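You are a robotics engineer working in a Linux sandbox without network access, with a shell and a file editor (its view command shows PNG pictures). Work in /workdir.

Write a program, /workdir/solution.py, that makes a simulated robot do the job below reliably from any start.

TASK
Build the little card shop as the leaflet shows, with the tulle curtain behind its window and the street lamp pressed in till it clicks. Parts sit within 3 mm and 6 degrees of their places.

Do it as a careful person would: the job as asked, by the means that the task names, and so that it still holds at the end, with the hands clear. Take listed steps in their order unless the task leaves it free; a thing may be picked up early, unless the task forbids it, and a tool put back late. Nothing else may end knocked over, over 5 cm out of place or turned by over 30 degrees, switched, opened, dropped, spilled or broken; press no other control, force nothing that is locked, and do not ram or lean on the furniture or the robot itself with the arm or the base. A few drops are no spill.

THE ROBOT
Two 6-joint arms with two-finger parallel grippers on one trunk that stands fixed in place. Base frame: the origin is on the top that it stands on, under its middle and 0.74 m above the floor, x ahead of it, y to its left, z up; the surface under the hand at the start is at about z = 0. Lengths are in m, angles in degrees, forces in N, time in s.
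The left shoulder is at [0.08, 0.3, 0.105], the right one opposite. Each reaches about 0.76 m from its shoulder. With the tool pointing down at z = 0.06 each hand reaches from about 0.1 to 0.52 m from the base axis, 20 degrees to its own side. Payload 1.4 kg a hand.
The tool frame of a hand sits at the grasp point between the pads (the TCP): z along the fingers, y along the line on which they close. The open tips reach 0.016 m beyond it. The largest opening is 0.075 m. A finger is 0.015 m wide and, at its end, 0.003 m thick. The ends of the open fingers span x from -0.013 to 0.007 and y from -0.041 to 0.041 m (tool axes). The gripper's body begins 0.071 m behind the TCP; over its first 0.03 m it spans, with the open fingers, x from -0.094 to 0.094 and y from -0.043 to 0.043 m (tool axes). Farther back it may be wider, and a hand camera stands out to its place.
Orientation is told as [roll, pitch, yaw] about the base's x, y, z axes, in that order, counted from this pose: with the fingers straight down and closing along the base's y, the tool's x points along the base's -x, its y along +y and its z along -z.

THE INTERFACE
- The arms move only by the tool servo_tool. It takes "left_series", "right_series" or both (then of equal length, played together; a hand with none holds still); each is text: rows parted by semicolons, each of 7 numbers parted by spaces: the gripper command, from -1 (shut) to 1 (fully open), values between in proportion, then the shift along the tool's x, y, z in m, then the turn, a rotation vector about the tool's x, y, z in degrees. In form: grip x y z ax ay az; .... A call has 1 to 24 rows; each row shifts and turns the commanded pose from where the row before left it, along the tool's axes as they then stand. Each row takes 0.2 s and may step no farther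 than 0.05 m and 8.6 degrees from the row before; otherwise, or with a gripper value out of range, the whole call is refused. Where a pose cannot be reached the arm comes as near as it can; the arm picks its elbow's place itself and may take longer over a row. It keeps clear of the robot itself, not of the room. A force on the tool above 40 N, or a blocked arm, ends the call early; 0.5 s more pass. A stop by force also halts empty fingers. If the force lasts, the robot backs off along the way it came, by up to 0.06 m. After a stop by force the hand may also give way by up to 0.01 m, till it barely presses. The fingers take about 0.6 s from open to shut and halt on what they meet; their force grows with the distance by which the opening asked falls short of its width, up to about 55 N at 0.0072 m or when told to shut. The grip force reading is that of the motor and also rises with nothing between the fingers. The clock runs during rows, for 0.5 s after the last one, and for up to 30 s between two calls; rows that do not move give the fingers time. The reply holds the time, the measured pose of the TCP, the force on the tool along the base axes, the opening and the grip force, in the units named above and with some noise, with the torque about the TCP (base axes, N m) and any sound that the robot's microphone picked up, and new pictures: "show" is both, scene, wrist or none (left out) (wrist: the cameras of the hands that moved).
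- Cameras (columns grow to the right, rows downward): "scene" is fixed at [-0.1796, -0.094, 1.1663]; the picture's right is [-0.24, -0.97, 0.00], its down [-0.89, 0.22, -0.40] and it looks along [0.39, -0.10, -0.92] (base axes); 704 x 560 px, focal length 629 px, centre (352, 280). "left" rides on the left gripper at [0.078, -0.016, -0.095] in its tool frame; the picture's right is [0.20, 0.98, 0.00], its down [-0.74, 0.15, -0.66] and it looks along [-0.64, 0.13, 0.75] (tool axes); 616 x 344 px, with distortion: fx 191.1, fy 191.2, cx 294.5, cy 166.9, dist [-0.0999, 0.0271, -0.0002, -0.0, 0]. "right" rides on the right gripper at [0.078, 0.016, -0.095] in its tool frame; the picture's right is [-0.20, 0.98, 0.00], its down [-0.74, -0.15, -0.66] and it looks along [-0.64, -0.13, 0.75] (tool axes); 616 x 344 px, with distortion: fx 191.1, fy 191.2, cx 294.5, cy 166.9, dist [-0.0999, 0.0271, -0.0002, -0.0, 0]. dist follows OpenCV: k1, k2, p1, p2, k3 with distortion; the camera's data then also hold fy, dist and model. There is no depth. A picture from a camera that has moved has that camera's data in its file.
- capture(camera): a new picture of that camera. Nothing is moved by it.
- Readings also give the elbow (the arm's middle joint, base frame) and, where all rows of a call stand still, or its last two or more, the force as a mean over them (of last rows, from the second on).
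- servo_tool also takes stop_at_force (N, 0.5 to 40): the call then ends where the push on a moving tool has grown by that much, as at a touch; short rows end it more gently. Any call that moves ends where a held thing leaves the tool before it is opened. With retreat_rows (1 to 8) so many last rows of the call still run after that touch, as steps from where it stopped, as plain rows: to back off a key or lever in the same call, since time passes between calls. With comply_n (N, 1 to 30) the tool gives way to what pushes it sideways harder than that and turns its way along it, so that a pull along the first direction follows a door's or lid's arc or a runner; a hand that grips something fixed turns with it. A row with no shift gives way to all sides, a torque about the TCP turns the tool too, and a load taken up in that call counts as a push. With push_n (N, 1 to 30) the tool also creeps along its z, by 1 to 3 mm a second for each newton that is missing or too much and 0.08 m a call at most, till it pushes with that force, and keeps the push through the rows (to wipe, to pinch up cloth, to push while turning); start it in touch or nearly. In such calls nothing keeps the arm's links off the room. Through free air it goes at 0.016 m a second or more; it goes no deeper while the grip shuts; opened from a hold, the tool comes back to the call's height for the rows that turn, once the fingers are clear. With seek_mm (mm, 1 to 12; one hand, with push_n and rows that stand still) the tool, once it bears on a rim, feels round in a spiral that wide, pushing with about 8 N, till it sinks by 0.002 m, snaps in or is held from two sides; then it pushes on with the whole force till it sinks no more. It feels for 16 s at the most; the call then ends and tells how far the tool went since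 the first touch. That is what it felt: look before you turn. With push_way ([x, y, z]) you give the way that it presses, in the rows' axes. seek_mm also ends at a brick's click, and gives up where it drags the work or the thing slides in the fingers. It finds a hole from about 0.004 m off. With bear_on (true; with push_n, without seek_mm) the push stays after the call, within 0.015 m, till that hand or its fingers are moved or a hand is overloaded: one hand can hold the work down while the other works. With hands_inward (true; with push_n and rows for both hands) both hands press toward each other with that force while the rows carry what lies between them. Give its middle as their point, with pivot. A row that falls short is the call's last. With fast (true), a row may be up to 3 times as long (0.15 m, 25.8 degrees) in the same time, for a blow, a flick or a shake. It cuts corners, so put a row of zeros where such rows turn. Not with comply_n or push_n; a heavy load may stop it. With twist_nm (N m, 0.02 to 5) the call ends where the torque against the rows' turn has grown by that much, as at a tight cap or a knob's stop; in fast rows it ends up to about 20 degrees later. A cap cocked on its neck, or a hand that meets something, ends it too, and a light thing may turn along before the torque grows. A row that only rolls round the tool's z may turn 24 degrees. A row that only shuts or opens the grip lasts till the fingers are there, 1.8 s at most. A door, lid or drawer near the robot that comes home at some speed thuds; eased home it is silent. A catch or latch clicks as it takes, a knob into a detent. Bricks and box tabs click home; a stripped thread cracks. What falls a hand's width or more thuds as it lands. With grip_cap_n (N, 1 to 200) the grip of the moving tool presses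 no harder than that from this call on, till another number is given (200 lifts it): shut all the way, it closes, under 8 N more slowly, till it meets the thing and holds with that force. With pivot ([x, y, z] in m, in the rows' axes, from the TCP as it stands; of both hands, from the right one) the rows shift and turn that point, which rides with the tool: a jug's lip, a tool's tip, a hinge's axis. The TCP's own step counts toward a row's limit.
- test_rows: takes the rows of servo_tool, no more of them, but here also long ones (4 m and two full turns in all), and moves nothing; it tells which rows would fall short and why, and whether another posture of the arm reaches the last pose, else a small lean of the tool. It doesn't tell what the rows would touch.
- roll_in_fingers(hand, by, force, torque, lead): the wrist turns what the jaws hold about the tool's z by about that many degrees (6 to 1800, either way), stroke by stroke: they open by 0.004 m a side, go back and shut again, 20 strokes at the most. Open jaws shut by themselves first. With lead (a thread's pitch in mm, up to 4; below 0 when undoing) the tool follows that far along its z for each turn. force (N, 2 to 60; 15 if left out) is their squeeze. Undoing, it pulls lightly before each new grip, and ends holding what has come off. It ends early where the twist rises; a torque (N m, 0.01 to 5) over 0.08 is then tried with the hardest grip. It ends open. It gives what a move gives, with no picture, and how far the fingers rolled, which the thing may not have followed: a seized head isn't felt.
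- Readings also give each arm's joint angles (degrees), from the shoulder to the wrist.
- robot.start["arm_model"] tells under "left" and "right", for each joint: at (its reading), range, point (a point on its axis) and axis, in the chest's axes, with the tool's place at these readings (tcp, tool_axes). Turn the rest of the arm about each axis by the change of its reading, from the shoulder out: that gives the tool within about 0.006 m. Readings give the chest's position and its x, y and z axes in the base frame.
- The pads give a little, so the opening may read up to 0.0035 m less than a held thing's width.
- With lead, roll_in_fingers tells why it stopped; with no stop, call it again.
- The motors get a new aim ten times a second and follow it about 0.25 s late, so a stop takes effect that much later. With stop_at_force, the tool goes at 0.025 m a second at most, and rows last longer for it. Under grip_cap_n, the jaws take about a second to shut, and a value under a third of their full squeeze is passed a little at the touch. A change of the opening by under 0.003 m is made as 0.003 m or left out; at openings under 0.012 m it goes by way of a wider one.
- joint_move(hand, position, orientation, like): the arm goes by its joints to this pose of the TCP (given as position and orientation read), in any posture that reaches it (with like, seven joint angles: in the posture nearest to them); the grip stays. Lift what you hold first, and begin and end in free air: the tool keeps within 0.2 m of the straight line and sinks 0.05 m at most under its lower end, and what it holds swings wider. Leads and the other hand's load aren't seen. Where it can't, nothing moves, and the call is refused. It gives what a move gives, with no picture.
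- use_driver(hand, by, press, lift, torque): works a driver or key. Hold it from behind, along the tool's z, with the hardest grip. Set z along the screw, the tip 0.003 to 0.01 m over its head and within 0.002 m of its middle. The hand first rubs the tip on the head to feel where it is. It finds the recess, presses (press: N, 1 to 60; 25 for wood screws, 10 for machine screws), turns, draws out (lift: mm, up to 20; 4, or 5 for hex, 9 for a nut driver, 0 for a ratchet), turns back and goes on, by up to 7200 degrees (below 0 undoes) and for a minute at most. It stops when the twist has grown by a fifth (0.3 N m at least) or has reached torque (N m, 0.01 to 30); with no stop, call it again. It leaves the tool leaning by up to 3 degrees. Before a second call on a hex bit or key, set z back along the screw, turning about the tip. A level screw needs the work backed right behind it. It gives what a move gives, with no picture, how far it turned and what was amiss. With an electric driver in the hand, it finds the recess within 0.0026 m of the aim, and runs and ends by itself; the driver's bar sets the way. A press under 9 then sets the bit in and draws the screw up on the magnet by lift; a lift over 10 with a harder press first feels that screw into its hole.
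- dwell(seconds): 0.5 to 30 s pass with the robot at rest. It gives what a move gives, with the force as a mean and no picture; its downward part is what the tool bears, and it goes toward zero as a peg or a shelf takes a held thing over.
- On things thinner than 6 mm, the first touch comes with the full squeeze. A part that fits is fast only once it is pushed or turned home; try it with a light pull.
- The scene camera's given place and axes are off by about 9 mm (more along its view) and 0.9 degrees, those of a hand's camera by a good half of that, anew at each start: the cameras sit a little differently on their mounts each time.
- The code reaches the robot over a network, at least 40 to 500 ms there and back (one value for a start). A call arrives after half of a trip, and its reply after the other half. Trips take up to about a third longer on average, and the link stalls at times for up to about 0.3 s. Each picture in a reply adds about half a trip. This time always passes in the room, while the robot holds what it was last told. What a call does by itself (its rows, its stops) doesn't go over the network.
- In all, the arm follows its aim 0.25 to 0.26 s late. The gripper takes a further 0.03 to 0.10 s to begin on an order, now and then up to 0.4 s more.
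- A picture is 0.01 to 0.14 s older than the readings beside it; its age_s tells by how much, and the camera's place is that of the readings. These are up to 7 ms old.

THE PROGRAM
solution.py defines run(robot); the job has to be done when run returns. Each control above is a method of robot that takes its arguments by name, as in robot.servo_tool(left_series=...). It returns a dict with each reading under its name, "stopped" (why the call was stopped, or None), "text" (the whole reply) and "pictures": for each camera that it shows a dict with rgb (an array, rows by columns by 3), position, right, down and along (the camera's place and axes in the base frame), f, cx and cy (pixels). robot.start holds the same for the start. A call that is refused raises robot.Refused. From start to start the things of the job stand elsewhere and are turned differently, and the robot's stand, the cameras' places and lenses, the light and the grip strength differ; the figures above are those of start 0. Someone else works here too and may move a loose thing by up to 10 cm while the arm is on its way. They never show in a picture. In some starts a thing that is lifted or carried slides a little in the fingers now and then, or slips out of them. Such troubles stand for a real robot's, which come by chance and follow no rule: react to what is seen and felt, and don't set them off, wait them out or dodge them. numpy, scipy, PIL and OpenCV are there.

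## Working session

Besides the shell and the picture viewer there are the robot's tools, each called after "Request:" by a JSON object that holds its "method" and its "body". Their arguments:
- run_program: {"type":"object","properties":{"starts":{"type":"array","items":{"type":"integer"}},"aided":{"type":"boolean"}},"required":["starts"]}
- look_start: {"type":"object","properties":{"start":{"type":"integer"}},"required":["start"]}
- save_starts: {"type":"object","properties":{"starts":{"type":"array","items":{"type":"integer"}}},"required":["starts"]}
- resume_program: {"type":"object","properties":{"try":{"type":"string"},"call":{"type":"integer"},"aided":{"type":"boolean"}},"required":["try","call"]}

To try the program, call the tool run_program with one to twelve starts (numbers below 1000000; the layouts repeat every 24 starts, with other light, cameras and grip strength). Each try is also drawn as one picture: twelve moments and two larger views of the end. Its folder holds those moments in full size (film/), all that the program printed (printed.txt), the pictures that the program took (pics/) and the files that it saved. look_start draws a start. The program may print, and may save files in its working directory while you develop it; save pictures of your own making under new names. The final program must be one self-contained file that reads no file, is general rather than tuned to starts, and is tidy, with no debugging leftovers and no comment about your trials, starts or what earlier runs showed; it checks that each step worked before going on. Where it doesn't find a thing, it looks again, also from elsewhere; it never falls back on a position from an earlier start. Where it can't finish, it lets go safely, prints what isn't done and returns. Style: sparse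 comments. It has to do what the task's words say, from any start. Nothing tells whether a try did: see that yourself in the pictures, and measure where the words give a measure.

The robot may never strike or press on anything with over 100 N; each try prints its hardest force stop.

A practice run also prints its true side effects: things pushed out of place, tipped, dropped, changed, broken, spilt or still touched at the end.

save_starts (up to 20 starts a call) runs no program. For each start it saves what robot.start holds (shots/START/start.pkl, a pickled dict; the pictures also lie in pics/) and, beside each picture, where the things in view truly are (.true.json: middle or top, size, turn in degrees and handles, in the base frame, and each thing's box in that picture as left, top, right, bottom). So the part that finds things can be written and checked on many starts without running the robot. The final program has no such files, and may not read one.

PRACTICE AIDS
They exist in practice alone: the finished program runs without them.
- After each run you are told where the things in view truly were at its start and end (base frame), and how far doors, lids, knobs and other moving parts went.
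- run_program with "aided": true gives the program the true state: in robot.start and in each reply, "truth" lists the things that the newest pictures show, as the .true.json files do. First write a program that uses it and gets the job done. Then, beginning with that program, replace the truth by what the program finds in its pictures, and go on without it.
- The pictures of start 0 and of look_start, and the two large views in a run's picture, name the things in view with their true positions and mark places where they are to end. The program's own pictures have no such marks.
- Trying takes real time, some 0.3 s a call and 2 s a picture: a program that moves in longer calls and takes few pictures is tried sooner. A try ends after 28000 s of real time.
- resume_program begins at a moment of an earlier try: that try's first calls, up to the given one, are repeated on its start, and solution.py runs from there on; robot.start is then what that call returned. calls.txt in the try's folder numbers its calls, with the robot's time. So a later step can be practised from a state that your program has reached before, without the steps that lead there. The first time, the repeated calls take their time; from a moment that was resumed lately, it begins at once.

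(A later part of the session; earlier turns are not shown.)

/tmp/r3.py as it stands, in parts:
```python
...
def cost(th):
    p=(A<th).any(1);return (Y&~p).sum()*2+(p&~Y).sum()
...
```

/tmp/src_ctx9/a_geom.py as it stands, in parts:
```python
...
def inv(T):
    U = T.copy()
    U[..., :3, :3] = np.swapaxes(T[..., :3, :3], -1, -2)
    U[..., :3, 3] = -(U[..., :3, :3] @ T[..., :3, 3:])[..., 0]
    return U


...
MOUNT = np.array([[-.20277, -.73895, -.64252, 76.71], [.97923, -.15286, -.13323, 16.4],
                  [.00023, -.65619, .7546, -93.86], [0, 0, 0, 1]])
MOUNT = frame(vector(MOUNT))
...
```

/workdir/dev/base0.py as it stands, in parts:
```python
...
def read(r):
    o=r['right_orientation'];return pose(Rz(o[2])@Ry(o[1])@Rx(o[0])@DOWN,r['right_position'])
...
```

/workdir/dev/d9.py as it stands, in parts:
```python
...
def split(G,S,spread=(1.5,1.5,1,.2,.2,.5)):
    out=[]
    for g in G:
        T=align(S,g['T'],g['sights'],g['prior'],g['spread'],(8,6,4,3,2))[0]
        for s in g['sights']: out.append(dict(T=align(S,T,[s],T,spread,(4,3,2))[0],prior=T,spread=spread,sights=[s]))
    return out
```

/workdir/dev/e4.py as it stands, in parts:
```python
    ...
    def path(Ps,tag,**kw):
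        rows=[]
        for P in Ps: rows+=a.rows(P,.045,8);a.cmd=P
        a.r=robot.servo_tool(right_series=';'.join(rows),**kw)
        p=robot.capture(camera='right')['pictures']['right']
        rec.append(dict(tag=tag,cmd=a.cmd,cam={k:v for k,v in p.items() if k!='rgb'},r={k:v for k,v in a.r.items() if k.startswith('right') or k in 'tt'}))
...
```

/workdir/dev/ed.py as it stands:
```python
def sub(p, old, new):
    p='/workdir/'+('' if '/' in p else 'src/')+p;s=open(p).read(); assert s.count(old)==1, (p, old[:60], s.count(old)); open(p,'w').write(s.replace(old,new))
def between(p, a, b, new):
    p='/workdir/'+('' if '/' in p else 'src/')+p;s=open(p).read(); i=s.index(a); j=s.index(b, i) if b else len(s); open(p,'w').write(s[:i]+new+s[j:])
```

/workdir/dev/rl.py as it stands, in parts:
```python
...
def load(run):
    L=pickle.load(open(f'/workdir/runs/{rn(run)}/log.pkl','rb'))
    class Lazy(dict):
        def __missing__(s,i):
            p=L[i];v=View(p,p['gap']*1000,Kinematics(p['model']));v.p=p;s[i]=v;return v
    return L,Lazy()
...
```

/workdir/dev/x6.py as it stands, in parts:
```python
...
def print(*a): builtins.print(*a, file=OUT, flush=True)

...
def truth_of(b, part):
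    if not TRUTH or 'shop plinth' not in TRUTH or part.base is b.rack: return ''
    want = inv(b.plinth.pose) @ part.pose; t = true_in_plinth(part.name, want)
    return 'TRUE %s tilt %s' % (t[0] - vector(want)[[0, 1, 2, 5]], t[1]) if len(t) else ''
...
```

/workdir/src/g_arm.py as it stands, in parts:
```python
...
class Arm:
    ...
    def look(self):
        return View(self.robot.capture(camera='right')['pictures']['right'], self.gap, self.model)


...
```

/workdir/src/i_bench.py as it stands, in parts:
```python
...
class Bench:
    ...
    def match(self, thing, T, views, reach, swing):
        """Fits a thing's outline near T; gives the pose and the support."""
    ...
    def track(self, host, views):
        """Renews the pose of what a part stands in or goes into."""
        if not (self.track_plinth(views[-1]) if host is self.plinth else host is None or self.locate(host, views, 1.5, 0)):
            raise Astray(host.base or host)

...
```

Request:
{"method": "run_program", "body": {"starts": [9,21,23,12,13,17], "aided": true}}

```text
start 9: the program ran to its end; ended at 1146 s after 690 calls; force stops 0; side effects: none; picture: runs/033_start9/film.png
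truly, at the start (base frame, m): shop plinth middle [0.214, -0.43, 0.051], turned 85.0 degrees; striped rear wall middle [0.422, -0.192, 0.048], turned -83.0 degrees; short side wall middle [0.26, -0.251, 0.048], turned -83.0 degrees; short side wall middle [0.306, -0.165, 0.048], turned -83.0 degrees; shop front wall middle [0.367, -0.199, 0.048], turned -83.0 degrees; tulle curtain middle [0.204, -0.258, 0.045], turned -83.0 degrees; arched gate middle [0.193, -0.168, 0.04], turned -83.0 degrees; little dress form middle [0.432, -0.353, 0.035], turned 96.0 degrees; little shop counter middle [0.253, -0.611, 0.017], turned 20.0 degrees; little rose pot middle [0.388, -0.504, 0.016], turned 126.0 degrees; little rose pot middle [0.193, -0.672, 0.016], turned -58.0 degrees; lattice roof middle [0.377, -0.656, 0.023], turned 96.0 degrees; roof sign middle [0.249, -0.167, 0.024], turned -83.0 degrees; brick chimney middle [0.106, -0.619, 0.017], turned 105.0 degrees; little street lamp middle [0.237, -0.72, 0.038], turned 117.0 degrees; blue house page middle [0.37, 0.245, 0.005], turned -92.0 degrees
truly, at the end (base frame, m): shop plinth middle [0.215, -0.43, 0.051], turned 85.0 degrees; striped rear wall middle [0.153, -0.425, 0.058], turned 85.0 degrees; short side wall middle [0.202, -0.357, 0.058], turned 175.0 degrees; short side wall middle [0.189, -0.5, 0.058], turned 174.0 degrees; shop front wall middle [0.237, -0.432, 0.058], turned 84.0 degrees; tulle curtain middle [0.225, -0.405, 0.047], turned -96.0 degrees; arched gate middle [0.25, -0.472, 0.042], turned -94.0 degrees; little dress form middle [0.204, -0.403, 0.043], turned 121.0 degrees; little shop counter middle [0.178, -0.461, 0.025], turned -95.0 degrees; little rose pot middle [0.277, -0.39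, 0.024], turned 46.0 degrees; little rose pot middle [0.273, -0.43, 0.024], turned 118.0 degrees; lattice roof middle [0.377, -0.656, 0.023], turned 96.0 degrees; roof sign middle [0.248, -0.167, 0.024], turned -84.0 degrees; brick chimney middle [0.106, -0.619, 0.017], turned 105.0 degrees; little street lamp middle [0.267, -0.516, 0.046], turned 36.0 degrees; blue house page middle [0.37, 0.245, 0.005], turned -92.0 degrees

start 21: the program ran to its end; ended at 1463 s after 873 calls; force stops 0; side effects: none; picture: runs/033_start21/film.png
truly, at the start (base frame, m): shop plinth middle [0.324, -0.297, 0.051], turned -29.0 degrees; striped rear wall middle [0.435, -0.075, 0.048], turned -90.0 degrees; short side wall middle [0.267, -0.115, 0.048], turned -90.0 degrees; short side wall middle [0.323, -0.035, 0.048], turned -90.0 degrees; shop front wall middle [0.379, -0.075, 0.048], turned -90.0 degrees; tulle curtain middle [0.211, -0.115, 0.045], turned -90.0 degrees; arched gate middle [0.21, -0.025, 0.04], turned -90.0 degrees; little dress form middle [0.13, -0.427, 0.035], turned 17.0 degrees; little shop counter middle [0.19, -0.549, 0.017], turned 100.0 degrees; little rose pot middle [0.138, -0.532, 0.016], turned -159.0 degrees; little rose pot middle [0.188, -0.624, 0.016], turned 58.0 degrees; lattice roof middle [0.391, -0.582, 0.023], turned -106.0 degrees; roof sign middle [0.266, -0.03, 0.024], turned -90.0 degrees; brick chimney middle [0.243, -0.496, 0.017], turned 43.0 degrees; little street lamp middle [0.181, -0.496, 0.038], turned 113.0 degrees; blue house page middle [0.37, 0.345, 0.005], turned -92.0 degrees
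truly, at the end (base frame, m): shop plinth middle [0.324, -0.297, 0.051], turned -29.0 degrees; striped rear wall middle [0.354, -0.243, 0.058], turned 151.0 degrees; short side wall middle [0.397, -0.316, 0.058], turned -119.0 degrees; short side wall middle [0.271, -0.246, 0.058], turned -119.0 degrees; shop front wall middle [0.314, -0.316, 0.058], turned -29.0 degrees; tulle curtain middle [0.343, -0.317, 0.047], turned 150.0 degrees; arched gate middle [0.272, -0.313, 0.042], turned 152.0 degrees; little dress form middle [0.354, -0.298, 0.043], turned 122.0 degrees; little shop counter middle [0.311, -0.252, 0.025], turned 151.0 degrees; little rose pot middle [0.301, -0.351, 0.024], turned -82.0 degrees; little rose pot middle [0.336, -0.371, 0.024], turned -75.0 degrees; lattice roof middle [0.391, -0.582, 0.023], turned -106.0 degrees; roof sign middle [0.265, -0.03, 0.024], turned -90.0 degrees; brick chimney middle [0.243, -0.496, 0.017], turned 43.0 degrees; little street lamp middle [0.225, -0.311, 0.046], turned 27.0 degrees; blue house page middle [0.37, 0.345, 0.005], turned -92.0 degrees

start 23: the program ran to its end; ended at 1100 s after 620 calls; force stops 0; side effects: none; picture: runs/033_start23/film.png
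truly, at the start (base frame, m): shop plinth middle [0.155, -0.528, 0.051], turned -172.0 degrees; striped rear wall middle [0.388, -0.267, 0.048], turned -87.0 degrees; short side wall middle [0.222, -0.314, 0.048], turned -87.0 degrees; short side wall middle [0.274, -0.232, 0.048], turned -87.0 degrees; shop front wall middle [0.332, -0.269, 0.048], turned -87.0 degrees; tulle curtain middle [0.166, -0.317, 0.045], turned -87.0 degrees; arched gate middle [0.16, -0.227, 0.04], turned -87.0 degrees; little dress form middle [0.053, -0.827, 0.035], turned 86.0 degrees; little shop counter middle [0.199, -0.827, 0.017], turned 60.0 degrees; little rose pot middle [0.363, -0.438, 0.016], turned 54.0 degrees; little rose pot middle [0.087, -0.754, 0.016], turned -105.0 degrees; lattice roof middle [0.38, -0.658, 0.023], turned -65.0 degrees; roof sign middle [0.216, -0.23, 0.024], turned -87.0 degrees; brick chimney middle [0.213, -0.75, 0.017], turned -115.0 degrees; little street lamp middle [0.26, -0.851, 0.038], turned 119.0 degrees; pink house page middle [0.37, 0.415, 0.005], turned -88.0 degrees
truly, at the end (base frame, m): shop plinth middle [0.155, -0.528, 0.051], turned -172.0 degrees; striped rear wall middle [0.163, -0.589, 0.058], turned -172.0 degrees; short side wall middle [0.087, -0.557, 0.058], turned -82.0 degrees; short side wall middle [0.229, -0.538, 0.058], turned 98.0 degrees; shop front wall middle [0.152, -0.506, 0.058], turned -172.0 degrees; tulle curtain middle [0.128, -0.524, 0.047], turned 9.0 degrees; arched gate middle [0.188, -0.484, 0.042], turned 8.0 degrees; little dress form middle [0.131, -0.546, 0.043], turned 5.0 degrees; little shop counter middle [0.193, -0.557, 0.025], turned -172.0 degrees; little rose pot middle [0.102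, -0.476, 0.024], turned 122.0 degrees; little rose pot middle [0.142, -0.471, 0.024], turned -54.0 degrees; lattice roof middle [0.38, -0.658, 0.023], turned -65.0 degrees; roof sign middle [0.216, -0.23, 0.024], turned -87.0 degrees; brick chimney middle [0.213, -0.75, 0.017], turned -115.0 degrees; little street lamp middle [0.226, -0.458, 0.046], turned -81.0 degrees; pink house page middle [0.37, 0.415, 0.005], turned -88.0 degrees

start 12: the program ran to its end; ended at 807 s after 499 calls; force stops 0; side effects: none; picture: runs/033_start12/film.png
truly, at the start (base frame, m): shop plinth middle [0.334, -0.369, 0.051], turned 99.0 degrees; striped rear wall middle [0.357, -0.094, 0.048], turned -79.0 degrees; short side wall middle [0.2, -0.166, 0.048], turned -79.0 degrees; short side wall middle [0.24, -0.076, 0.048], turned -79.0 degrees; shop front wall middle [0.302, -0.105, 0.048], turned -79.0 degrees; tulle curtain middle [0.145, -0.177, 0.045], turned -79.0 degrees; arched gate middle [0.126, -0.089, 0.04], turned -79.0 degrees; little dress form middle [0.355, -0.542, 0.035], turned -26.0 degrees; little shop counter middle [0.16, -0.627, 0.017], turned 163.0 degrees; little rose pot middle [0.434, -0.155, 0.016], turned -84.0 degrees; little rose pot middle [0.166, -0.528, 0.016], turned -15.0 degrees; lattice roof middle [0.404, -0.667, 0.023], turned 83.0 degrees; roof sign middle [0.182, -0.083, 0.024], turned -79.0 degrees; brick chimney middle [0.463, -0.427, 0.017], turned -75.0 degrees; little street lamp middle [0.242, -0.62, 0.038], turned 92.0 degrees; blue house page middle [0.37, 0.345, 0.005], turned -92.0 degrees
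truly, at the end (base frame, m): shop plinth middle [0.333, -0.368, 0.051], turned 99.0 degrees; striped rear wall middle [0.272, -0.378, 0.058], turned 99.0 degrees; short side wall middle [0.303, -0.301, 0.058], turned -171.0 degrees; short side wall middle [0.324, -0.443, 0.058], turned -171.0 degrees; shop front wall middle [0.355, -0.365, 0.058], turned 99.0 degrees; tulle curtain middle [0.337, -0.341, 0.047], turned -82.0 degrees; arched gate middle [0.378, -0.4, 0.042], turned -82.0 degrees; little dress form middle [0.315, -0.344, 0.043], turned 41.0 degrees; little shop counter middle [0.305, -0.407, 0.025], turned -81.0 degrees; little rose pot middle [0.383, -0.314, 0.024], turned 178.0 degrees; little rose pot middle [0.39, -0.353, 0.024], turned -7.0 degrees; lattice roof middle [0.404, -0.667, 0.023], turned 83.0 degrees; roof sign middle [0.182, -0.083, 0.024], turned -79.0 degrees; brick chimney middle [0.463, -0.427, 0.017], turned -75.0 degrees; little street lamp middle [0.405, -0.438, 0.046], turned 70.0 degrees; blue house page middle [0.37, 0.345, 0.005], turned -92.0 degrees

start 13: the program ran to its end; ended at 1052 s after 691 calls; force stops 0; side effects: none; picture: runs/033_start13/film.png
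truly, at the start (base frame, m): shop plinth middle [0.293, -0.381, 0.051], turned 180.0 degrees; striped rear wall middle [0.36, -0.118, 0.048], turned -86.0 degrees; short side wall middle [0.195, -0.168, 0.048], turned -86.0 degrees; short side wall middle [0.245, -0.085, 0.048], turned -86.0 degrees; shop front wall middle [0.304, -0.121, 0.048], turned -86.0 degrees; tulle curtain middle [0.139, -0.171, 0.045], turned -86.0 degrees; arched gate middle [0.132, -0.082, 0.04], turned -86.0 degrees; little dress form middle [0.202, -0.498, 0.035], turned 89.0 degrees; little shop counter middle [0.158, -0.549, 0.017], turned -147.0 degrees; little rose pot middle [0.439, -0.253, 0.016], turned -157.0 degrees; little rose pot middle [0.104, -0.547, 0.016], turned -58.0 degrees; lattice roof middle [0.356, -0.628, 0.023], turned 92.0 degrees; roof sign middle [0.188, -0.083, 0.024], turned -86.0 degrees; brick chimney middle [0.099, -0.483, 0.017], turned 58.0 degrees; little street lamp middle [0.221, -0.658, 0.038], turned 72.0 degrees; blue house page middle [0.37, 0.295, 0.005], turned -92.0 degrees
truly, at the end (base frame, m): shop plinth middle [0.293, -0.381, 0.051], turned 180.0 degrees; striped rear wall middle [0.293, -0.443, 0.058], turned 180.0 degrees; short side wall middle [0.221, -0.4, 0.058], turned 90.0 degrees; short side wall middle [0.365, -0.401, 0.058], turned 90.0 degrees; shop front wall middle [0.293, -0.359, 0.058], turned 180.0 degrees; tulle curtain middle [0.267, -0.373, 0.047], turned 179.0 degrees; arched gate middle [0.331, -0.342, 0.042], turned -179.0 degrees; little dress form middle [0.267, -0.394, 0.043], turned -167.0 degrees; little shop counter middle [0.327, -0.415, 0.025], turned 0.0 degrees; little rose pot middle [0.288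, -0.323, 0.024], turned 23.0 degrees; little rose pot middle [0.248, -0.323, 0.024], turned 180.0 degrees; lattice roof middle [0.356, -0.628, 0.023], turned 92.0 degrees; roof sign middle [0.188, -0.083, 0.024], turned -86.0 degrees; brick chimney middle [0.099, -0.483, 0.017], turned 58.0 degrees; little street lamp middle [0.374, -0.322, 0.046], turned 102.0 degrees; blue house page middle [0.37, 0.295, 0.005], turned -92.0 degrees

start 17: the program ran to its end; ended at 1309 s after 576 calls; force stops 0; side effects: none; picture: runs/033_start17/film.png
truly, at the start (base frame, m): shop plinth middle [0.279, -0.433, 0.051], turned -88.0 degrees; striped rear wall middle [0.432, -0.193, 0.048], turned -90.0 degrees; short side wall middle [0.264, -0.232, 0.048], turned -90.0 degrees; short side wall middle [0.321, -0.153, 0.048], turned -90.0 degrees; shop front wall middle [0.377, -0.193, 0.048], turned -90.0 degrees; tulle curtain middle [0.208, -0.232, 0.045], turned -90.0 degrees; little dress form middle [0.115, -0.422, 0.035], turned -75.0 degrees; little shop counter middle [0.177, -0.658, 0.017], turned 44.0 degrees; little rose pot middle [0.438, -0.411, 0.016], turned -67.0 degrees; little rose pot middle [0.249, -0.582, 0.016], turned -36.0 degrees; lattice roof middle [0.401, -0.667, 0.023], turned -101.0 degrees; roof sign middle [0.263, -0.147, 0.024], turned -90.0 degrees; brick chimney middle [0.167, -0.595, 0.017], turned -125.0 degrees; little street lamp middle [0.238, -0.68, 0.038], turned 68.0 degrees; blue house page middle [0.37, 0.245, 0.005], turned -92.0 degrees; slotted panel stand middle [0.319, -0.193, 0.009], turned -90.0 degrees
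truly, at the end (base frame, m): shop plinth middle [0.279, -0.433, 0.051], turned -88.0 degrees; striped rear wall middle [0.402, -0.221, 0.046], turned -90.0 degrees; short side wall middle [0.264, -0.232, 0.048], turned -90.0 degrees; short side wall middle [0.321, -0.153, 0.048], turned -90.0 degrees; shop front wall middle [0.372, -0.193, 0.048], turned -90.0 degrees; tulle curtain middle [0.271, -0.459, 0.047], turned 91.0 degrees; arched gate middle [0.207, -0.142, 0.04], turned -90.0 degrees; little dress form middle [0.293, -0.458, 0.043], turned 107.0 degrees; little shop counter middle [0.311, -0.398, 0.025], turned 92.0 degrees; little rose pot middle [0.438, -0.411, 0.016], turned -67.0 degrees; little rose pot middle [0.249, -0.582, 0.016], turned -36.0 degrees; lattice roof middle [0.401, -0.667, 0.023], turned -101.0 degrees; roof sign middle [0.263, -0.147, 0.024], turned -90.0 degrees; brick chimney middle [0.167, -0.595, 0.017], turned -125.0 degrees; little street lamp middle [0.238, -0.68, 0.038], turned 68.0 degrees; blue house page middle [0.37, 0.245, 0.005], turned -92.0 degrees
```

```bash
cd /workdir; python dev/sum.py 33; tail -12 runs/033_start12/dev.txt
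```

```text
start12 BAD lamp [-2, 0, 3] t0 | CRASH Traceback (most recent call last): | TypeError: 'View' object is not subscriptable
start13 gate x6 | front wall x10 | slid front wall[ 0.25 2.25 -1.25] | slid front wall[-0.5 1.5 -1.75] | right pot x4 | CRASH Traceback (most recent call last): | TypeError: 'View' object is not subscriptable
start17 T:rear wall: stopped in row 6 (right hand): the held thing left the tool; the commanded po | T:rear wall: the rear wall is nowhere to be seen. | Stopping: the rear wall could not be set in. | Not done: rear wall, left wall, right wall, gate, front wall, left pot, right pot, lamp, r | t 1308.3
start21 T:counter: the fingers did not close on it. | T:counter: the counter is not where it was. | right wall x7 | T:right wall: the plinth is not where it was. | front wall x4 | front wall x10 | T:right pot: the plinth is not where it was. | BAD lamp [3, 3, 3] t0 | CRASH Traceback (most recent call last): | TypeError: 'View' object is not subscriptable
start23 BAD curtain [1, 6, 0] t11 | The curtain redo | left pot x4 | !the arm would meet the | BAD lamp [0, 2, 3] t0 | CRASH Traceback (most recent call last): | TypeError: 'View' object is not subscriptable
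start9 slid rear wall[-0.25 7.25 -2.75] | BAD gate [0, -5, 0] t11 | The gate redo | slid front wall[-0.25 1. -0.75] | CRASH Traceback (most recent call last): | TypeError: 'View' object is not subscriptable
    r = f(self, *a, **k)
  File "solution.py", line 1891, in advance
    self.fetch(part)
    ~~~~~~~~~~^^^^^^
  File "solution.py", line 1818, in fetch
    self.track(self.plinth, self.arm.look())
    ~~~~~~~~~~^^^^^^^^^^^^^^^^^^^^^^^^^^^^^^
  File "solution.py", line 1462, in track
    if not (self.track_plinth(views[-1]) if host is self.plinth else host is None or self.locate(host, views, 1.5, 0)):
                              ~~~~~^^^^
TypeError: 'View' object is not subscriptable
```

```bash
cd /workdir; cat > /tmp/e6.py <<'EOF'
from ed import *
sub('k_job.py', "self.track(self.plinth, self.arm.look())", "self.track(self.plinth, [self.arm.look()])")
sub('dev/x6.py', "want = inv(b.plinth.pose) @ part.pose;", "want = inv(b.plinth.pose) @ part.home.pose; want[2, 3] -= 2.5 * (part.home.host is not b.plinth);")
EOF
cd dev; PYTHONPATH=. python /tmp/e6.py; cd ..; sed -n '/== gate/,/== left pot/p' runs/033_start13/dev.txt | cut -c1-150
```

```text
== gate cost 3.6 tilt -25 [ 0.  0. 60.] to [-38. -39.  16.] pic 87 call 298
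   locate rack 87 0.72 [ 256.97 -129.92    0.23  -86.43]
   locate rack 88 0.58 [ 257.25 -130.74    0.69  -86.45]
   take [-1.41  0.32  0.45  0.2  -0.05  0.15] [ 0.01  0.    0.45  0.   -0.05 -0.  ]
   gap 2.1 force 57 call 310
   plinth [ 303.52 -386.92   -0.05  178.94] 0.77
   plinth [ 303.36 -386.07    0.03  178.97] [13.   84.45 30.88 16.   10.11]
   plinth [ 303.49 -385.73   -0.07  179.15] 0.77
   lower -2 [-0.73  1.13  8.49  0.3   0.61  0.01] F [-2.2, 0.7, 10.2]
   lower 22 [-0.88  0.69 22.11  0.2   0.32  0.25] F [0.8, 0.7, -1.5]
   lower -2 [-0.45  0.02  8.51  0.    0.44 -0.07] F [-2.4, -1.4, 10.7]
   lower 23 [-0.09 -0.42 22.06 -0.01  0.25  0.03] F [-0.4, 0.3, -2.0]
   lower -2 [-0.27 -4.2   8.94  0.15  0.45  0.05] F [-0.6, -0.4, 11.8]
   lower 13 [ 2.03 -4.95 12.31  0.1  -0.14  0.05] F [-0.6, 1.0, -0.5]
   plinth [ 303.34 -386.44   -0.01  178.91] 0.75
   lower -2 [-0.23 -0.17  6.    0.08  0.33 -0.07] F [-0.7, -1.0, 8.6]
   lower 12 [ 0.7  -0.29 11.54  0.16  0.02  0.19] F [-0.6, -0.6, -1.2]
   lower -2 [-1.32  1.05  6.03  0.18  0.42 -0.11] F [-0.4, 0.2, 8.4]
   lower 12 [-0.6   1.05 11.24  0.17  0.01  0.29] F [0.2, -0.7, -1.0]
   lower -2 [ 2.34 -0.74 -1.65  0.16  0.13  0.09] F [0.8, -1.2, 3.4]
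   press 6 [ 2.75 -0.66 -1.94  0.24  0.12 -0.06] F [0.8, -0.3, 9.0]
   wedge [ 2.57 -0.32 -1.32 -0.23  0.39  2.24] F [-2.1, 1.7, -0.1]
 examine gate 0.54 [-0.1 -0.4 -0.1 -0.1 -0.   0.7] TRUE [ 0.67  0.34 -0.    2.  ] tilt 0 pic 99 3
 examine curtain 0.60 [ 1.   0.2  1.  -1.3  0.1 -0.8] TRUE [1.14 0.47 0.   0.  ] tilt 0 pic 101 2
   plinth [ 303.4  -387.51    0.19  179.06] [ 56.   110.31  25.6   41.     6.91]
 examine gate 0.55 [ 0.2 -0.1  0.6  2.1  0.4  0.5] TRUE [0.67 0.34 0.   2.  ] tilt 0 pic 107 6
== front wall cost 1.2 tilt -15 [-17.   0.  76.] to [  0. -22. 101.] pic 107 call 409
   locate rack 107 0.68 [ 257.31 -129.32   -0.23  -86.39]
   locate rack 108 0.69 [ 257.04 -129.17   -0.37  -86.45]
   take [ 1.83 -0.15  1.23  0.86  0.05 -0.19] [-0.85  0.    1.22  0.    0.1   0.  ]
   load 110 0.55 0.64 [-0.25  0.    1.  ] 
   gap 2.4 force 56 call 422
   load 111 0.27 0.58 [ 0.25  2.25 -1.25] SLID
   plinth [ 303.58 -387.39   -0.05  179.  ] 0.79
   plinth [ 303.98 -386.59   -0.09  179.07] 0.79
   plinth [ 304.09 -385.77   -0.12  179.21] 0.8
   lower 75 [-0.58  1.01 82.38  0.21  0.67 -0.12] F [1.0, -0.2, 5.5]
   lower 99 [-0.16  0.62 98.7  -0.13 -0.12  0.15] F [-0.9, 0.3, -1.3]
   lower 75 [-0.76  0.06 82.16  0.22  0.88 -0.22] F [0.7, -0.6, 6.2]
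   lower 99 [-0.36  0.38 98.33  0.05 -0.12  0.  ] F [-1.5, 1.0, -1.2]
   lower 75 [-0.8  -3.08 81.96  0.32  1.18 -0.04] F [1.7, -0.4, 5.3]
   lower 89 [ 0.37 -3.36 88.21 -0.07 -0.2   0.12] F [-1.1, 0.8, -1.6]
   plinth [ 303.8  -386.93   -0.09  179.1 ] 0.81
   lower 75 [-0.54 -0.47 81.81  0.14  1.08 -0.18] F [-1.2, 1.0, 2.5]
   lower 89 [-0.66 -0.66 88.49  0.04 -0.01 -0.19] F [-1.5, -0.9, -2.4]
   lower 75 [-2.02 -0.04 82.12  0.14  0.97  0.02] F [1.0, -1.9, 5.8]
   lower 89 [-2.44 -0.38 88.79 -0.05 -0.11 -0.06] F [-2.1, -0.2, -2.3]
   lower 75 [ 0.84  0.37 82.03  0.24  0.86  0.09] F [0.4, -0.7, 3.5]
   lower 89 [ 0.19  0.46 89.39  0.06 -0.12  0.01] F [-0.2, -0.5, -0.4]
   load 115 0.30 0.54 [-0.5   1.5  -1.75] SLID
   plinth [ 304.27 -385.94   -0.08  179.26] 0.8
   lower 75 [-0.28 -1.2  81.79  0.36  0.82  0.06] F [0.9, -0.3, 5.6]
   lower 89 [-0.47 -1.31 89.32 -0.01 -0.25  0.12] F [-1.7, -0.4, -2.2]
   lower 75 [-1.18  1.65 81.76  0.19  0.92 -0.09] F [1.0, 0.1, 6.3]
   lower 89 [-1.37  2.01 88.82  0.01 -0.17  0.02] F [-1.4, 1.3, -2.3]
   lower 75 [-3.01  0.18 81.59  0.28  0.92 -0.02] F [0.3, -0.6, 5.3]
   lower 89 [-3.16  0.29 89.53  0.1   0.03 -0.1 ] F [-3.1, -0.2, -1.8]
   plinth [ 303.93 -386.57   -0.13  179.16] 0.78
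   lower 75 [ 2.03 -0.18 75.12 -0.09 -0.05 -0.16] F [1.5, -0.5, 1.2]
   lower -3 [-1.2  -0.34  0.38 -0.02  0.85 -0.05] F [-0.1, 0.9, 3.0]
   press 6 [-0.83 -0.23  0.07 -0.14  0.66 -0.23] F [-0.5, 0.4, 6.3]
 examine front wall 0.72 [-0.4  0.6 -0.   0.6  0.3  0.2] TRUE [0. 0. 0. 0.] tilt 0 pic 118 1
== left pot cost 1.3 tilt -0 [ 0.  0. 27.] to [  6. -58.  16.] pic 118 call 530
```

```bash
cd /workdir; sed -n '/== counter/,/== dress/p;/== right wall/,/== gate/p;/== front wall/,/== lamp/p' runs/033_start21/dev.txt | cut -c1-150
```

```text
== counter cost 0.3 tilt -5 [ 0.  0. 36.] to [-34.  34.  16.] pic 37 call 88
   locate counter 37 0.74 [ 202.93 -550.01    0.71   99.64]
   locate counter 38 0.35 [ 202.96 -549.97    0.7    99.52]
Trouble with the counter: the fingers did not close on it.
 recover 98 39
== counter cost 2.3 tilt -20 [ 0.  0. 36.] to [-34.  34.  16.] pic 39 call 101
   locate counter 39 0.32 [ 202.96 -549.97    0.7    99.52]
Trouble with the counter: the counter is not where it was.
 recover 104 40
   search counter 0.56 0.71 tilt 0
   locate counter 45 0.68 [ 251.41 -569.07    0.09  104.03]
== counter cost 2.3 tilt -20 [ 0.  0. 36.] to [-34.  34.  16.] pic 46 call 123
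   locate counter 46 0.81 [ 252.5  -570.18    0.09  104.48]
   locate counter 47 0.73 [ 252.37 -570.22    0.3   103.92]
   take [-0.25  0.05  0.04  0.3   0.35 -0.04] [-0.25  0.05  0.04  0.3   0.35 -0.04]
   gap 19.2 force 58 call 138
   plinth [ 335.75 -297.27    0.09  -29.09] [ 83.   503.09 116.64  77.     4.33]
   plinth [ 336.26 -298.12    0.26  -29.34] [ 72.   343.72 145.38  55.     6.64]
   plinth [ 336.42 -298.09    0.18  -29.34] [ 75.   329.91 147.24  54.     7.02]
   lower -2 [-0.17 -0.18 -0.84  0.29 -0.12 -0.08] F [0.6, 0.3, 4.8]
   press 6 [ 0.39 -0.25 -0.96  0.3  -0.22  0.03] F [-2.3, -2.1, 9.2]
 examine counter 0.54 [ 0.4 -0.2 -0.1 -0.1  0.1  0.3] TRUE [  0.33  -0.07   0.   360.  ] tilt 0 pic 54 1
== dress form cost 0.0 tilt -0 [ 0.  0. 54.] to [26. 14. 16.] pic 54 call 157
== right wall cost 1.3 tilt -20 [ 0.  0. 70.] to [ 72.  20. 101.] pic 88 call 316
   locate rack 88 0.67 [332.68 -73.65   0.35 -89.76]
   locate rack 89 0.58 [333.11 -74.31   0.23 -89.82]
   take [-0.37 -0.07  0.07  0.22  0.29  0.01] [-0.24  0.    0.07  0.    0.28  0.  ]
   gap 1.9 force 58 call 328
   plinth [ 335.73 -297.08    0.02  -29.26] 0.65
   plinth [ 335.46 -296.11    0.09  -28.96] 0.68
   plinth [ 326.16 -313.88    0.25  -29.08] [38.   85.02 34.6  21.    7.72]
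   lower 75 [ 0.02  0.5  84.7   0.86  0.1  -0.31] F [2.4, -0.5, 5.2]
   lower 99 [ -0.53   0.26 101.18   0.58   0.19  -0.1 ] F [-2.5, 0.5, -2.2]
   lower 75 [-0.04 -0.13 84.87  0.68  0.39 -0.23] F [2.5, -0.1, 5.4]
   lower 99 [ -0.42   1.08 100.36   0.49   0.28   0.04] F [-1.3, 0.5, -2.2]
   lower 75 [-0.77 -3.13 84.83  1.24  0.3  -0.04] F [0.1, -0.3, 3.8]
   lower 89 [-1.21 -1.9  89.91  0.2   0.11 -0.07] F [-1.7, -0.4, -1.9]
   plinth [ 326.1  -312.85    0.06  -28.88] 0.44
   lower 75 [ 0.25 -0.07 85.06  0.89  0.73  0.02] F [3.0, -1.4, 7.1]
   lower 89 [ 0.73  0.24 86.67 -0.35  0.06 -0.06] F [-1.6, 0.5, -1.6]
   lower 75 [-1.96  0.4  84.77  0.96  0.36 -0.14] F [0.9, 0.2, 6.7]
   lower 89 [-1.38 -0.76 86.83 -0.17 -0.02 -0.13] F [-2.4, 0.3, -2.8]
   lower 75 [ 2.16  0.44 84.83  1.17  0.62 -0.19] F [1.8, -0.3, 5.8]
   lower 89 [ 3.34 -1.16 86.67 -0.26 -0.25 -0.01] F [-2.8, 0.4, -2.3]
   plinth [ 326.1  -312.85    0.06  -28.88] 0.36
Trouble with the right wall: the plinth is not where it was.
 recover 408 97
   plinth [ 335.88 -295.67    0.31  -29.06] [41.   86.3  39.94 24.    6.82]
   plinth [ 335.84 -296.51    0.01  -29.05] 0.69
   plinth [ 335.81 -297.03    0.01  -29.23] 0.71
   lower 75 [-0.35  0.19 74.82 -0.11  0.01 -0.22] F [1.5, -0.5, 1.8]
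   lower -3 [-0.44  0.68 -0.19  0.47  0.38 -0.01] F [0.6, -0.6, 4.2]
   press 6 [ 0.67  1.01 -0.49  0.47  0.29 -0.22] F [2.3, 0.8, 8.4]
 examine right wall 0.53 [-0.   0.4  0.  -0.3  0.  -0.1] TRUE [ 0.57 -0.35 -0.    0.  ] tilt 0 pic 105 1
== gate cost 0.1 tilt -0 [ 0.  0. 60.] to [-38. -39.  16.] pic 105 call 441
== front wall cost 7.6 tilt 5 [-17.   0.  58.] to [15. 56. 18.] pic 124 call 503
   locate rack 124 0.66 [333.35 -75.4    0.24 -89.83]
   locate rack 125 0.65 [333.22 -75.93   0.27 -89.88]
   take [-1.92 -0.17 -1.24  0.58 -0.36  0.07] [-0.43  0.   -1.28  0.   -0.33  0.  ]
   gap 1.9 force 58 call 518
   locate rack 128 0.78 [332.85 -75.56  -0.01 -89.95]
   locate rack 129 0.76 [332.97 -74.3   -0.14 -89.73]
   locate rack 130 0.77 [333.72 -75.33   0.14 -89.85]
   lower 2 [ 1.57 -1.45 11.8  -0.67 -0.01 -0.06] F [0.6, -0.4, 7.6]
   lower 26 [ 2.03 -2.63 25.79 -0.38  0.1   0.16] F [-0.7, 0.2, -1.3]
   lower 2 [ 0.28 -2.95 11.63 -0.48  0.01  0.06] F [0.4, 0.6, 9.6]
   lower 26 [-0.57 -2.41 24.41 -0.09  0.11  0.09] F [-1.4, 0.1, -1.2]
   lower 2 [-0.47 -5.47 11.38 -0.48  0.12  0.05] F [-1.2, -0.8, 6.6]
   lower 16 [-1.07 -5.72 18.45 -0.38  0.13  0.16] F [-0.7, 0.4, -0.7]
   locate rack 131 0.77 [332.78 -74.55   0.11 -89.74]
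   lower 2 [-0.88  0.09  1.81 -0.43  0.16 -0.06] F [1.7, -0.1, 0.6]
   lower -3 [-1.08 -0.29 -0.24 -0.34 -0.12  0.06] F [0.3, -0.3, 2.8]
   press 6 [-3.35 -1.09 -0.95 -0.73  0.48  0.1 ] F [0.9, 1.1, 9.6]
 examine front wall 0.61 [-3.   0.6 -1.7 -0.6  0.   0.1]  pic 135 3
== front wall cost 2.0 tilt -15 [-32.   0.  76.] to [  0. -22. 101.] pic 135 call 586
   locate rack 135 0.70 [333.21 -75.12   0.23 -89.98]
   locate rack 136 0.69 [333.17 -75.04   0.31 -89.95]
   take [-3.05  0.15 -1.44  0.02 -0.13  0.22] [-0.38  0.   -1.44  0.   -0.11  0.  ]
   gap 2.2 force 58 call 597
   plinth [ 335.68 -298.16   -0.16  -29.29] [50.   65.05 38.97 39.    7.6 ]
   plinth [ 335.54 -298.01   -0.07  -29.31] [47.   85.34 30.92 36.    7.18]
   plinth [ 335.76 -297.17    0.01  -29.18] 0.74
   lower 75 [ 1.19 -0.57 83.4   0.57 -1.25  0.12] F [0.1, 0.6, 5.5]
   lower 99 [-0.52 -1.1  98.07 -0.03  0.44  0.11] F [-1.3, 0.5, -2.5]
   lower 75 [ 2.   -0.37 83.41  0.76 -1.35  0.08] F [-0.4, 0.4, 4.6]
   lower 99 [ 1.57 -0.48 97.81 -0.03  0.15  0.1 ] F [-1.5, -0.1, -1.7]
   lower 75 [ 0.85  4.53 83.29  0.81 -1.23 -0.02] F [-0.3, 0.4, 7.0]
   lower 89 [-0.54  4.59 87.25 -0.06  0.08 -0.02] F [-0.8, -0.2, -1.0]
   plinth [ 335.55 -297.78   -0.08  -29.33] 0.76
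   lower 75 [-0.08  1.49 83.06  0.79 -1.43 -0.18] F [-0.2, -1.0, 5.0]
   lower 89 [-0.5   0.55 87.26 -0.   -0.03 -0.16] F [-1.6, 0.9, -1.6]
   lower 75 [ 2.16  0.34 83.42  0.56 -1.14 -0.03] F [0.1, 0.6, 6.2]
   lower 89 [ 0.68  0.23 88.22 -0.01  0.16 -0.16] F [-1.6, 0.3, -1.3]
   lower 75 [ 0.69  0.05 83.41  0.66 -1.24 -0.01] F [-0.9, 0.4, 7.1]
   lower 89 [ 1.21 -0.16 87.11 -0.12  0.16 -0.08] F [-1.2, -0.2, -1.2]
   plinth [ 335.83 -296.58    0.06  -28.94] [44.   79.82 25.14 35.    7.16]
   lower 75 [ 2.41  1.41 83.11  0.73 -1.13 -0.06] F [-1.9, -0.2, 2.7]
   lower 89 [ 1.85  1.9  87.52 -0.15  0.36  0.14] F [-1.6, 0.1, -1.7]
   lower 75 [ 2.21 -1.1  82.92  0.51 -1.05  0.09] F [-1.0, 0.6, 6.3]
   lower 89 [ 2.75 -1.08 87.61 -0.27  0.25  0.11] F [-1.3, 0.1, -1.6]
   lower 75 [ 5.91  0.67 82.84  0.62 -1.04 -0.18] F [-0.6, 0.8, 5.7]
   lower 89 [ 6.34  1.64 87.72 -0.18  0.26  0.14] F [-1.1, -0.4, -0.7]
   plinth [ 335.6  -297.12   -0.11  -29.16] 0.74
   lower 75 [-3.02 -0.35 73.35 -0.01  0.54  0.09] F [1.1, 0.8, 0.9]
   lower -3 [-3.02  0.3   0.14  0.18  0.33  0.24] F [1.4, 0.2, 6.0]
   press 6 [-3.39  0.09 -0.06  0.37  0.63  0.19] F [-0.2, 0.4, 10.2]
 examine front wall 0.61 [ 0.2  0.5  0.  -0.   0.1 -0.1] TRUE [0.47 0.53 0.   0.  ] tilt 0 pic 146 1
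== left pot cost 1.3 tilt -0 [ 0.  0. 27.] to [  6. -58.  16.] pic 146 call 711
   locate left pot 146 0.63 [ 150.11 -533.67    0.59    0.  ]
   locate left pot 147 0.65 [ 149.72 -534.24    0.64    0.  ]
   take [-0.56 -0.22  0.4   0.09 -0.24  0.  ] [-0.56 -0.22  0.4   0.09 -0.24  0.  ]
   gap 21.4 force 58 call 727
   plinth [ 336.32 -296.5    -0.05  -29.01] 0.74
   plinth [ 337.07 -297.43    0.19  -29.13] 0.76
   plinth [ 337.19 -297.51   -0.03  -28.72] 0.66
   lower -2 [-0.65  0.57 -0.33 -0.2   0.33  0.01] F [-0.5, -0.5, 3.0]
   press 6 [-1.77  1.32 -0.76 -0.06  0.57 -0.1 ] F [1.7, 0.3, 7.4]
 examine left pot 0.61 [-0.   1.6  0.  -0.2  0.  -0. ] TRUE [  -0.42    0.49    0.   -158.  ] tilt 0 pic 154 1
== right pot cost 1.3 tilt -0 [ 0.  0. 27.] to [ 46. -58.  16.] pic 154 call 748
   locate right pot 154 0.66 [ 200.19 -624.96    0.32    0.  ]
   locate right pot 155 0.61 [ 200.72 -624.99    0.41   -0.  ]
   take [-0.06 -0.23  0.54  0.95  0.54  0.  ] [-0.06 -0.23  0.54  0.95  0.54  0.  ]
   gap 21.1 force 58 call 761
   plinth [ 336.35 -296.41   -0.02  -29.03] [ 33.   129.35  43.94  23.     7.59]
   plinth [ 336.35 -296.41   -0.02  -29.03] 0.29
Trouble with the right pot: the plinth is not where it was.
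 recover 767 160
   plinth [ 336.11 -297.67    0.07  -29.35] [ 40.   100.57  49.94  27.     8.  ]
   plinth [ 337.31 -297.63   -0.12  -29.21] 0.69
   plinth [ 337.2  -297.96   -0.1   -29.31] 0.66
   lower -2 [ 1.8   0.15 -0.62  0.11 -0.34 -0.17] F [1.8, -1.2, 3.1]
   press 6 [ 2.62  0.12 -1.05  0.03 -0.61 -0.28] F [0.6, -1.2, 8.0]
 examine right pot 0.65 [ 0.7 -0.9  0.1  0.2  0.1 -0. ] TRUE [-0.11 -0.03 -0.   59.  ] tilt 0 pic 168 1
== lamp cost 0.8 tilt -0 [ 0.  0. 23.] to [-80. -60.  16.] pic 168 call 805
```

```bash
cd /workdir; cat > /tmp/s1.py <<'EOF'
import sys;sys.path.insert(0,'/workdir/dev')
from rl import *
import re
rows=[]
for d in sorted(glob.glob('/workdir/runs/03[0-9]_start*')+glob.glob('/workdir/runs/02[6-9]_start*')):
    try: L=pickle.load(open(d+'/log.pkl','rb'))
    except Exception: continue
    t=open(d+'/dev.txt').read();seen=set()
    for ep in t.split('\n== ')[1:]:
        m=re.match(r'(.*?) cost.*?tilt (\S+) \[(.*?)\] to \[(.*?)\] pic (\d+)',ep);name=m[1]
        first=name not in seen;seen.add(name)
        if not KIT[name].slot or not first or 'Trouble' in ep or 'SLID' in ep: continue
        if np.abs(np.array(m[4].split(),float)-KIT[name].home.mouth).max()>1: continue
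        lo=re.findall(r'lower (?:-2|75) \[(.*?)\]',ep)
        if not lo: continue
        r=np.array(lo[-1].split(),float);n=int(m[5])+3
        loc=L[n]['things'][name][1];sh=L[n].get('shown')
        if loc is None or sh is None: continue
        dx=(inv(loc)@sh)[0,3];c=inv(loc)@MOUNT
        rows.append((d[-11:],name,len(lo),r[0],dx,r[1],c[0,3]))
for n in ['curtain','gate','sign','rear wall','left wall','right wall','front wall']:
    R=[r for r in rows if r[1]==n];a=np.array([r[2:] for r in R]);print(n,len(R),'tries',a[:,0].astype(int))
    print('   err',a[:,1].round(1));print('   dx ',a[:,2].round(1))
    print('   sd local %.2f shown %.2f mean %.2f'%tuple(np.sqrt(np.mean((a[:,1]+k*a[:,2])**2)) for k in (0,1,.5)))
EOF
python /tmp/s1.py; cat src/e_board.py
```

```text
curtain 19 tries [20  9  1 13  1  1  1  1  2  1  4  5  1  1  1  1  1  1  1]
   err [ 1.7 -4.1 -0.   2.3  0.3  0.3 -1.6  0.7 -0.2 -1.   3.  -1.8 -0.2  0.   1.   0.2 -0.5 -0.6  0.7]
   dx  [-0.5 -0.2 -1.  -1.4  1.  -0.4 -0.7 -0.3  0.2  0.5 -1.   0.2 -0.5 -0.3 -1.   0.5 -0.5  0.8 -0.1]
   sd local 1.51 shown 1.41 mean 1.42
gate 15 tries [1 1 1 2 1 1 2 4 1 4 1 6 1 1 1]
   err [ 0.9  1.3 -0.7 -1.  -0.2  0.7  1.   0.2 -0.1 -0.9 -0.4  2.3  0.8  0.6  0.1]
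   dx  [-1.6 -0.6 -0.2  0.5 -1.3 -0.4 -1.1 -0.  -0.2 -2.2 -0.1 -1.3 -1.2 -1.  -2. ]
   sd local 0.93 shown 1.15 mean 0.88
sign 2 tries [1 1]
   err [ 0.2 -0.6]
   dx  [-0.2  1.3]
   sd local 0.46 shown 0.51 mean 0.07
rear wall 15 tries [1 2 1 1 1 1 2 1 1 4 1 1 1 1 1]
   err [ 0.5  1.   0.1  1.6  0.4 -1.   1.8 -0.6  0.2  3.8 -0.4 -0.2 -0.5 -0.1 -0.7]
   dx  [-0.6 -4.8 -3.1 -0.6  0.5 -2.7 -1.   0.4 -0.5 -2.3  1.1  0.3  0.4 -4.1  0.5]
   sd local 1.27 shown 2.00 mean 1.31
left wall 16 tries [1 1 1 1 1 1 1 1 1 2 1 1 1 1 1 1]
   err [-0.3  0.4  1.   1.5  0.2  0.   0.2  0.4  0.8  0.3  0.3  1.5  0.8 -0.2 -0.  -0.2]
   dx  [ 0.   0.1 -0.1 -0.2  0.5  0.   0.4  0.1  0.5 -0.5  0.1 -0.8 -0.  -0.  -0.6 -1.1]
   sd local 0.68 shown 0.76 mean 0.69
right wall 15 tries [1 1 1 1 1 1 1 1 1 1 1 1 1 1 1]
   err [-0.1  0.1 -0.1 -0.8  1.1 -0.5 -0.6 -0.5  0.7 -0.1  1.2  0.9  0.1 -1.  -0.4]
   dx  [ 0.3  0.1 -0.2  0.3  0.2 -0.1  0.5 -0.3 -0.2  0.2 -0.6 -0.1  0.   0.5  0.2]
   sd local 0.66 shown 0.54 mean 0.59
front wall 4 tries [1 1 1 1]
   err [ 0.7  0.6 -0.8  0.6]
   dx  [ 0.5 -0.9  0.6  1.2]
   sd local 0.67 shown 1.10 mean 0.80


# ---------------------------------------------------------------- the plinth's chequered floor

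def centre_corners(image, uv, arms):
    """Moves pixels to where the image is point-symmetric; also tells which came to be so."""
    maps = np.dstack([image, *np.gradient(image)[::-1]])
    for _ in range(5):
        a, b = sample(maps, uv[:, None] + arms), sample(maps, uv[:, None] - arms)
        odd, J = (a - b)[..., :1], (a - b)[..., 1:]
        Jt = np.swapaxes(J, 1, 2)
        uv = uv - np.clip(np.linalg.solve(Jt @ J + 1e-6 * np.eye(2), Jt @ odd)[..., 0], -1, 1)
    return uv, (a + b)[..., 0], odd[..., 0].std(1) < .25 * (a + b)[..., 0].std(1)


def chequer_corners(view):
    smooth = cv2.GaussianBlur(np.log(view.grey + 20), (0, 0), 1.2)
    gy, gx = np.gradient(smooth)
    gxy, gxx = np.gradient(gx)
    saddle = gxy * gxy - gxx * np.gradient(gy, axis=0)
    peak = (saddle == cv2.dilate(saddle, np.ones((5, 5)))) & (saddle > 2e-4)
    uv = np.argwhere(peak)[:, ::-1].astype(float)
    uv, _, ok = centre_corners(smooth, uv[view.inside(uv, 4)], circle(2.6, 0, sides=16)[:8, :2])
    return np.delete(uv[ok], cKDTree(uv[ok]).query_pairs(2, output_type='ndarray')[:, 1], 0)


def tile_corners(view, T):
    """The floor's corners that show clearly near where the pose T puts them."""
    points = grid(span(90, 10), np.arange(-10, 71, 10), [FLOOR])
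    arms = grid(span(3.5, 1.4) + .7, [.7, 2.1, 3.5], [0])
    arms = arms[np.abs(arms[:, 0]) < 4]
    near = [view.pixel(apply(T, (points[:, None] + k * arms).reshape(-1, 3))) for k in (1, -1)]
    uv, values, ok = centre_corners(view.grey, view.pixel(apply(T, points)),
                                    (near[0] - near[1]).reshape(len(points), -1, 2) / 2)
    pattern = unit(np.tanh(arms[:, 0] / 1.5) * np.tanh(arms[:, 1] / 1.5))
    match = unit(values - values.mean(1, keepdims=True)) @ pattern
    ok &= (match * (-1) ** (points[:, :2].sum(1) / 10) < -.8) & (values.std(1) > 8)
    ok &= view.inside(uv, 5)
    return uv[ok], points[ok]


def grow_lattice(view, uv):
    """The largest 10 mm lattice among the corners: its pixels, points and pose in the camera."""
    P = view.on_plane(uv, FLOOR)[:, :2] @ [1, 1j]
    near = np.abs(P - complex(*view.camera[:2, 3])) < 400
    uv, P = uv[near], P[near]
    if len(P) < 12:
        return None
    flat = np.c_[P.real, P.imag]
    arms = (P[cKDTree(flat).query(flat, 5)[1][:, 1:]] - P[:, None]) / 10
    square = (np.abs((arms ** 4).mean(1)) / (np.abs(arms) ** 4).mean(1) - np.abs(arms.mean(1))
              - np.abs(np.log(np.abs(arms))).mean(1))
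    rays, best = view.ray(uv)[:, :2], (11, None)
    for seed in np.argsort(-square)[:5]:
        cell = 10 * np.abs(arms[seed]).mean() * np.exp(1j * np.angle((arms[seed] ** 4).mean()) / 4)
        ij = np.c_[((P - P[seed]) / cell).real, ((P - P[seed]) / cell).imag]
        for radius in (1.6, 2.5, 3.5, 5, 7, 10, 20):
            index = np.round(ij)
            ok = (np.abs(ij - index).max(1) < .25) & (np.hypot(*index.T) < radius)
            H = cv2.findHomography(rays[ok], index[ok], cv2.RANSAC, .2)[0] if ok.sum() > 5 else None
            if H is None:
                break
            ij = cv2.perspectiveTransform(rays[None], H)[0]
        else:
            ok &= np.abs(ij - index).max(1) < .12
            if ok.sum() > best[0]:
                T = shift(*flat[seed]) @ turn('z', np.angle(cell, deg=True))
                best = ok.sum(), (uv[ok], np.c_[index[ok] * 10, np.full(ok.sum(), FLOOR)],
                                  inv(view.camera) @ T)
    return best[1]


def floor_kind(x, y):
    """0 dark tile, 1 white tile, 2 paving, 3 socket, 4 beside the plinth."""
    kind = np.where(y > -20, (x // 10 + y // 10) % 2, 2)
    for outline in SOCKETS:
        (x0, y0, _), (x1, y1, _) = outline.min(0), outline.max(0)
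        kind[(x > x0) & (x < x1) & (y > y0) & (y < y1)] = 3
    return np.where((np.abs(x) > 100) | (np.abs(y) > 80), 4, kind)


def rank_placements(view, T, points, screens):
    """Scores for the ways in which the plinth can lie on the lattice T, and their poses."""
    cells = grid(np.arange(-235, 240, 10), np.arange(-235, 240, 10), [FLOOR])
    uv = view.pixel(apply(T, cells))
    seen = view.inside(uv, 1) & ~view.hidden(apply(view.camera @ T, cells), screens)
    colour = np.log(sample(cv2.GaussianBlur(view.rgb, (0, 0), .8), uv) + 3).reshape(48, 48, 3)
    i, j = (points[:, :2] // 10 + 24).astype(int).T
    around = np.stack([colour[i - a, j - b] for a in (0, 1) for b in (0, 1)], 1)
    dark, white = np.median(np.sort(around, 1)[:, 1:3], 0)
    shade = (colour - white).mean(2) / (dark - white).mean()
    warmth = (colour - white) @ [1, 0, -1]
    kinds = [(1, .25, -.1, .12), (.05, .22, 0, .06), (.2, .22, -.06, .06), (1.5, .4, 0, .2),
             (.3, .3, .25, .1)]
    fit = np.log([np.exp(-((shade - a) / b) ** 2 / 2 - ((warmth - c) / d) ** 2 / 2) / (b * d) + 1.5
                  for a, b, c, d in kinds]) * seen.reshape(48, 48)
    fit -= fit.max(0) / 2
    for a, b in itertools.product((0, 1), repeat=2):
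        fit[2:, i - a, j - b] -= 1
    kind = floor_kind(*grid(np.arange(-115, 120, 10), np.arange(-95, 100, 10)).T).reshape(24, 20)
    scores, poses = [], []
    for quarter in range(4):
        plan = np.rot90(kind, quarter)
        score = sum(cv2.matchTemplate(np.float32(f), np.float32(plan == k), cv2.TM_CCORR)
                    for k, f in enumerate(fit))
        xy = (grid(*map(range, score.shape)) + np.array(plan.shape) / 2 - 24) * 10
        scores.append(score.ravel())
        poses.append(shift(*xy.T) @ turn('z', 90 * quarter))
    return np.concatenate(scores), np.concatenate(poses)


def read_floor(view, screens, expected=None):
    """The plinth's pose in the camera's frame and its covariance, or None."""
    lattice = grow_lattice(view, chequer_corners(view))
    if lattice is None:
        return None
    uv, points, T = lattice

    def solve():
        return least_squares(lambda v: (view.pixel(apply(T @ frame(v), points)) - uv).ravel(),
                             np.zeros(6), loss='cauchy', f_scale=.3)
    for _ in range(2):
        T = T @ frame(solve().x)
    scores, poses = rank_placements(view, T, points, screens)
    if expected is not None:
        off = vector(inv(expected) @ view.camera @ T @ poses)
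        scores[(np.hypot(off[:, 0], off[:, 1]) < 5) & (np.abs(off[:, 5]) < 6)] += 45
    second, first = np.argsort(scores)[-2:]
    view.dbg = len(uv), scores[first], scores[first] - scores[second]
    if scores[first] - scores[second] < 25:
        return None
    T = T @ poses[first]
    for _ in range(2):
        uv, points = tile_corners(view, T)
        if len(uv) < 10:
            return None
        fit = solve()
        T = T @ frame(fit.x)
    view.dbg += len(uv), np.median(np.abs(fit.fun)) * 100
    if np.median(np.abs(fit.fun)) > .3:
        return None
    return T, np.linalg.inv(fit.jac.T @ fit.jac + 1e-6 * np.eye(6)) * .2 ** 2
```

```bash
cd /workdir; cat /tmp/v1.py; python /tmp/v1.py plinth 33_21:94 33_21:159
```

```text
import sys;sys.path.insert(0,'/workdir/dev')
from rl import *
ims=[]
for a in sys.argv[2:]:
    run,i=a.split(':');L,V=load(run);v=V[int(i)];ims.append(whole(v,sys.argv[1].split(','),S=2.0))
cv2.imwrite('/tmp/o.png',np.vstack(ims))
```

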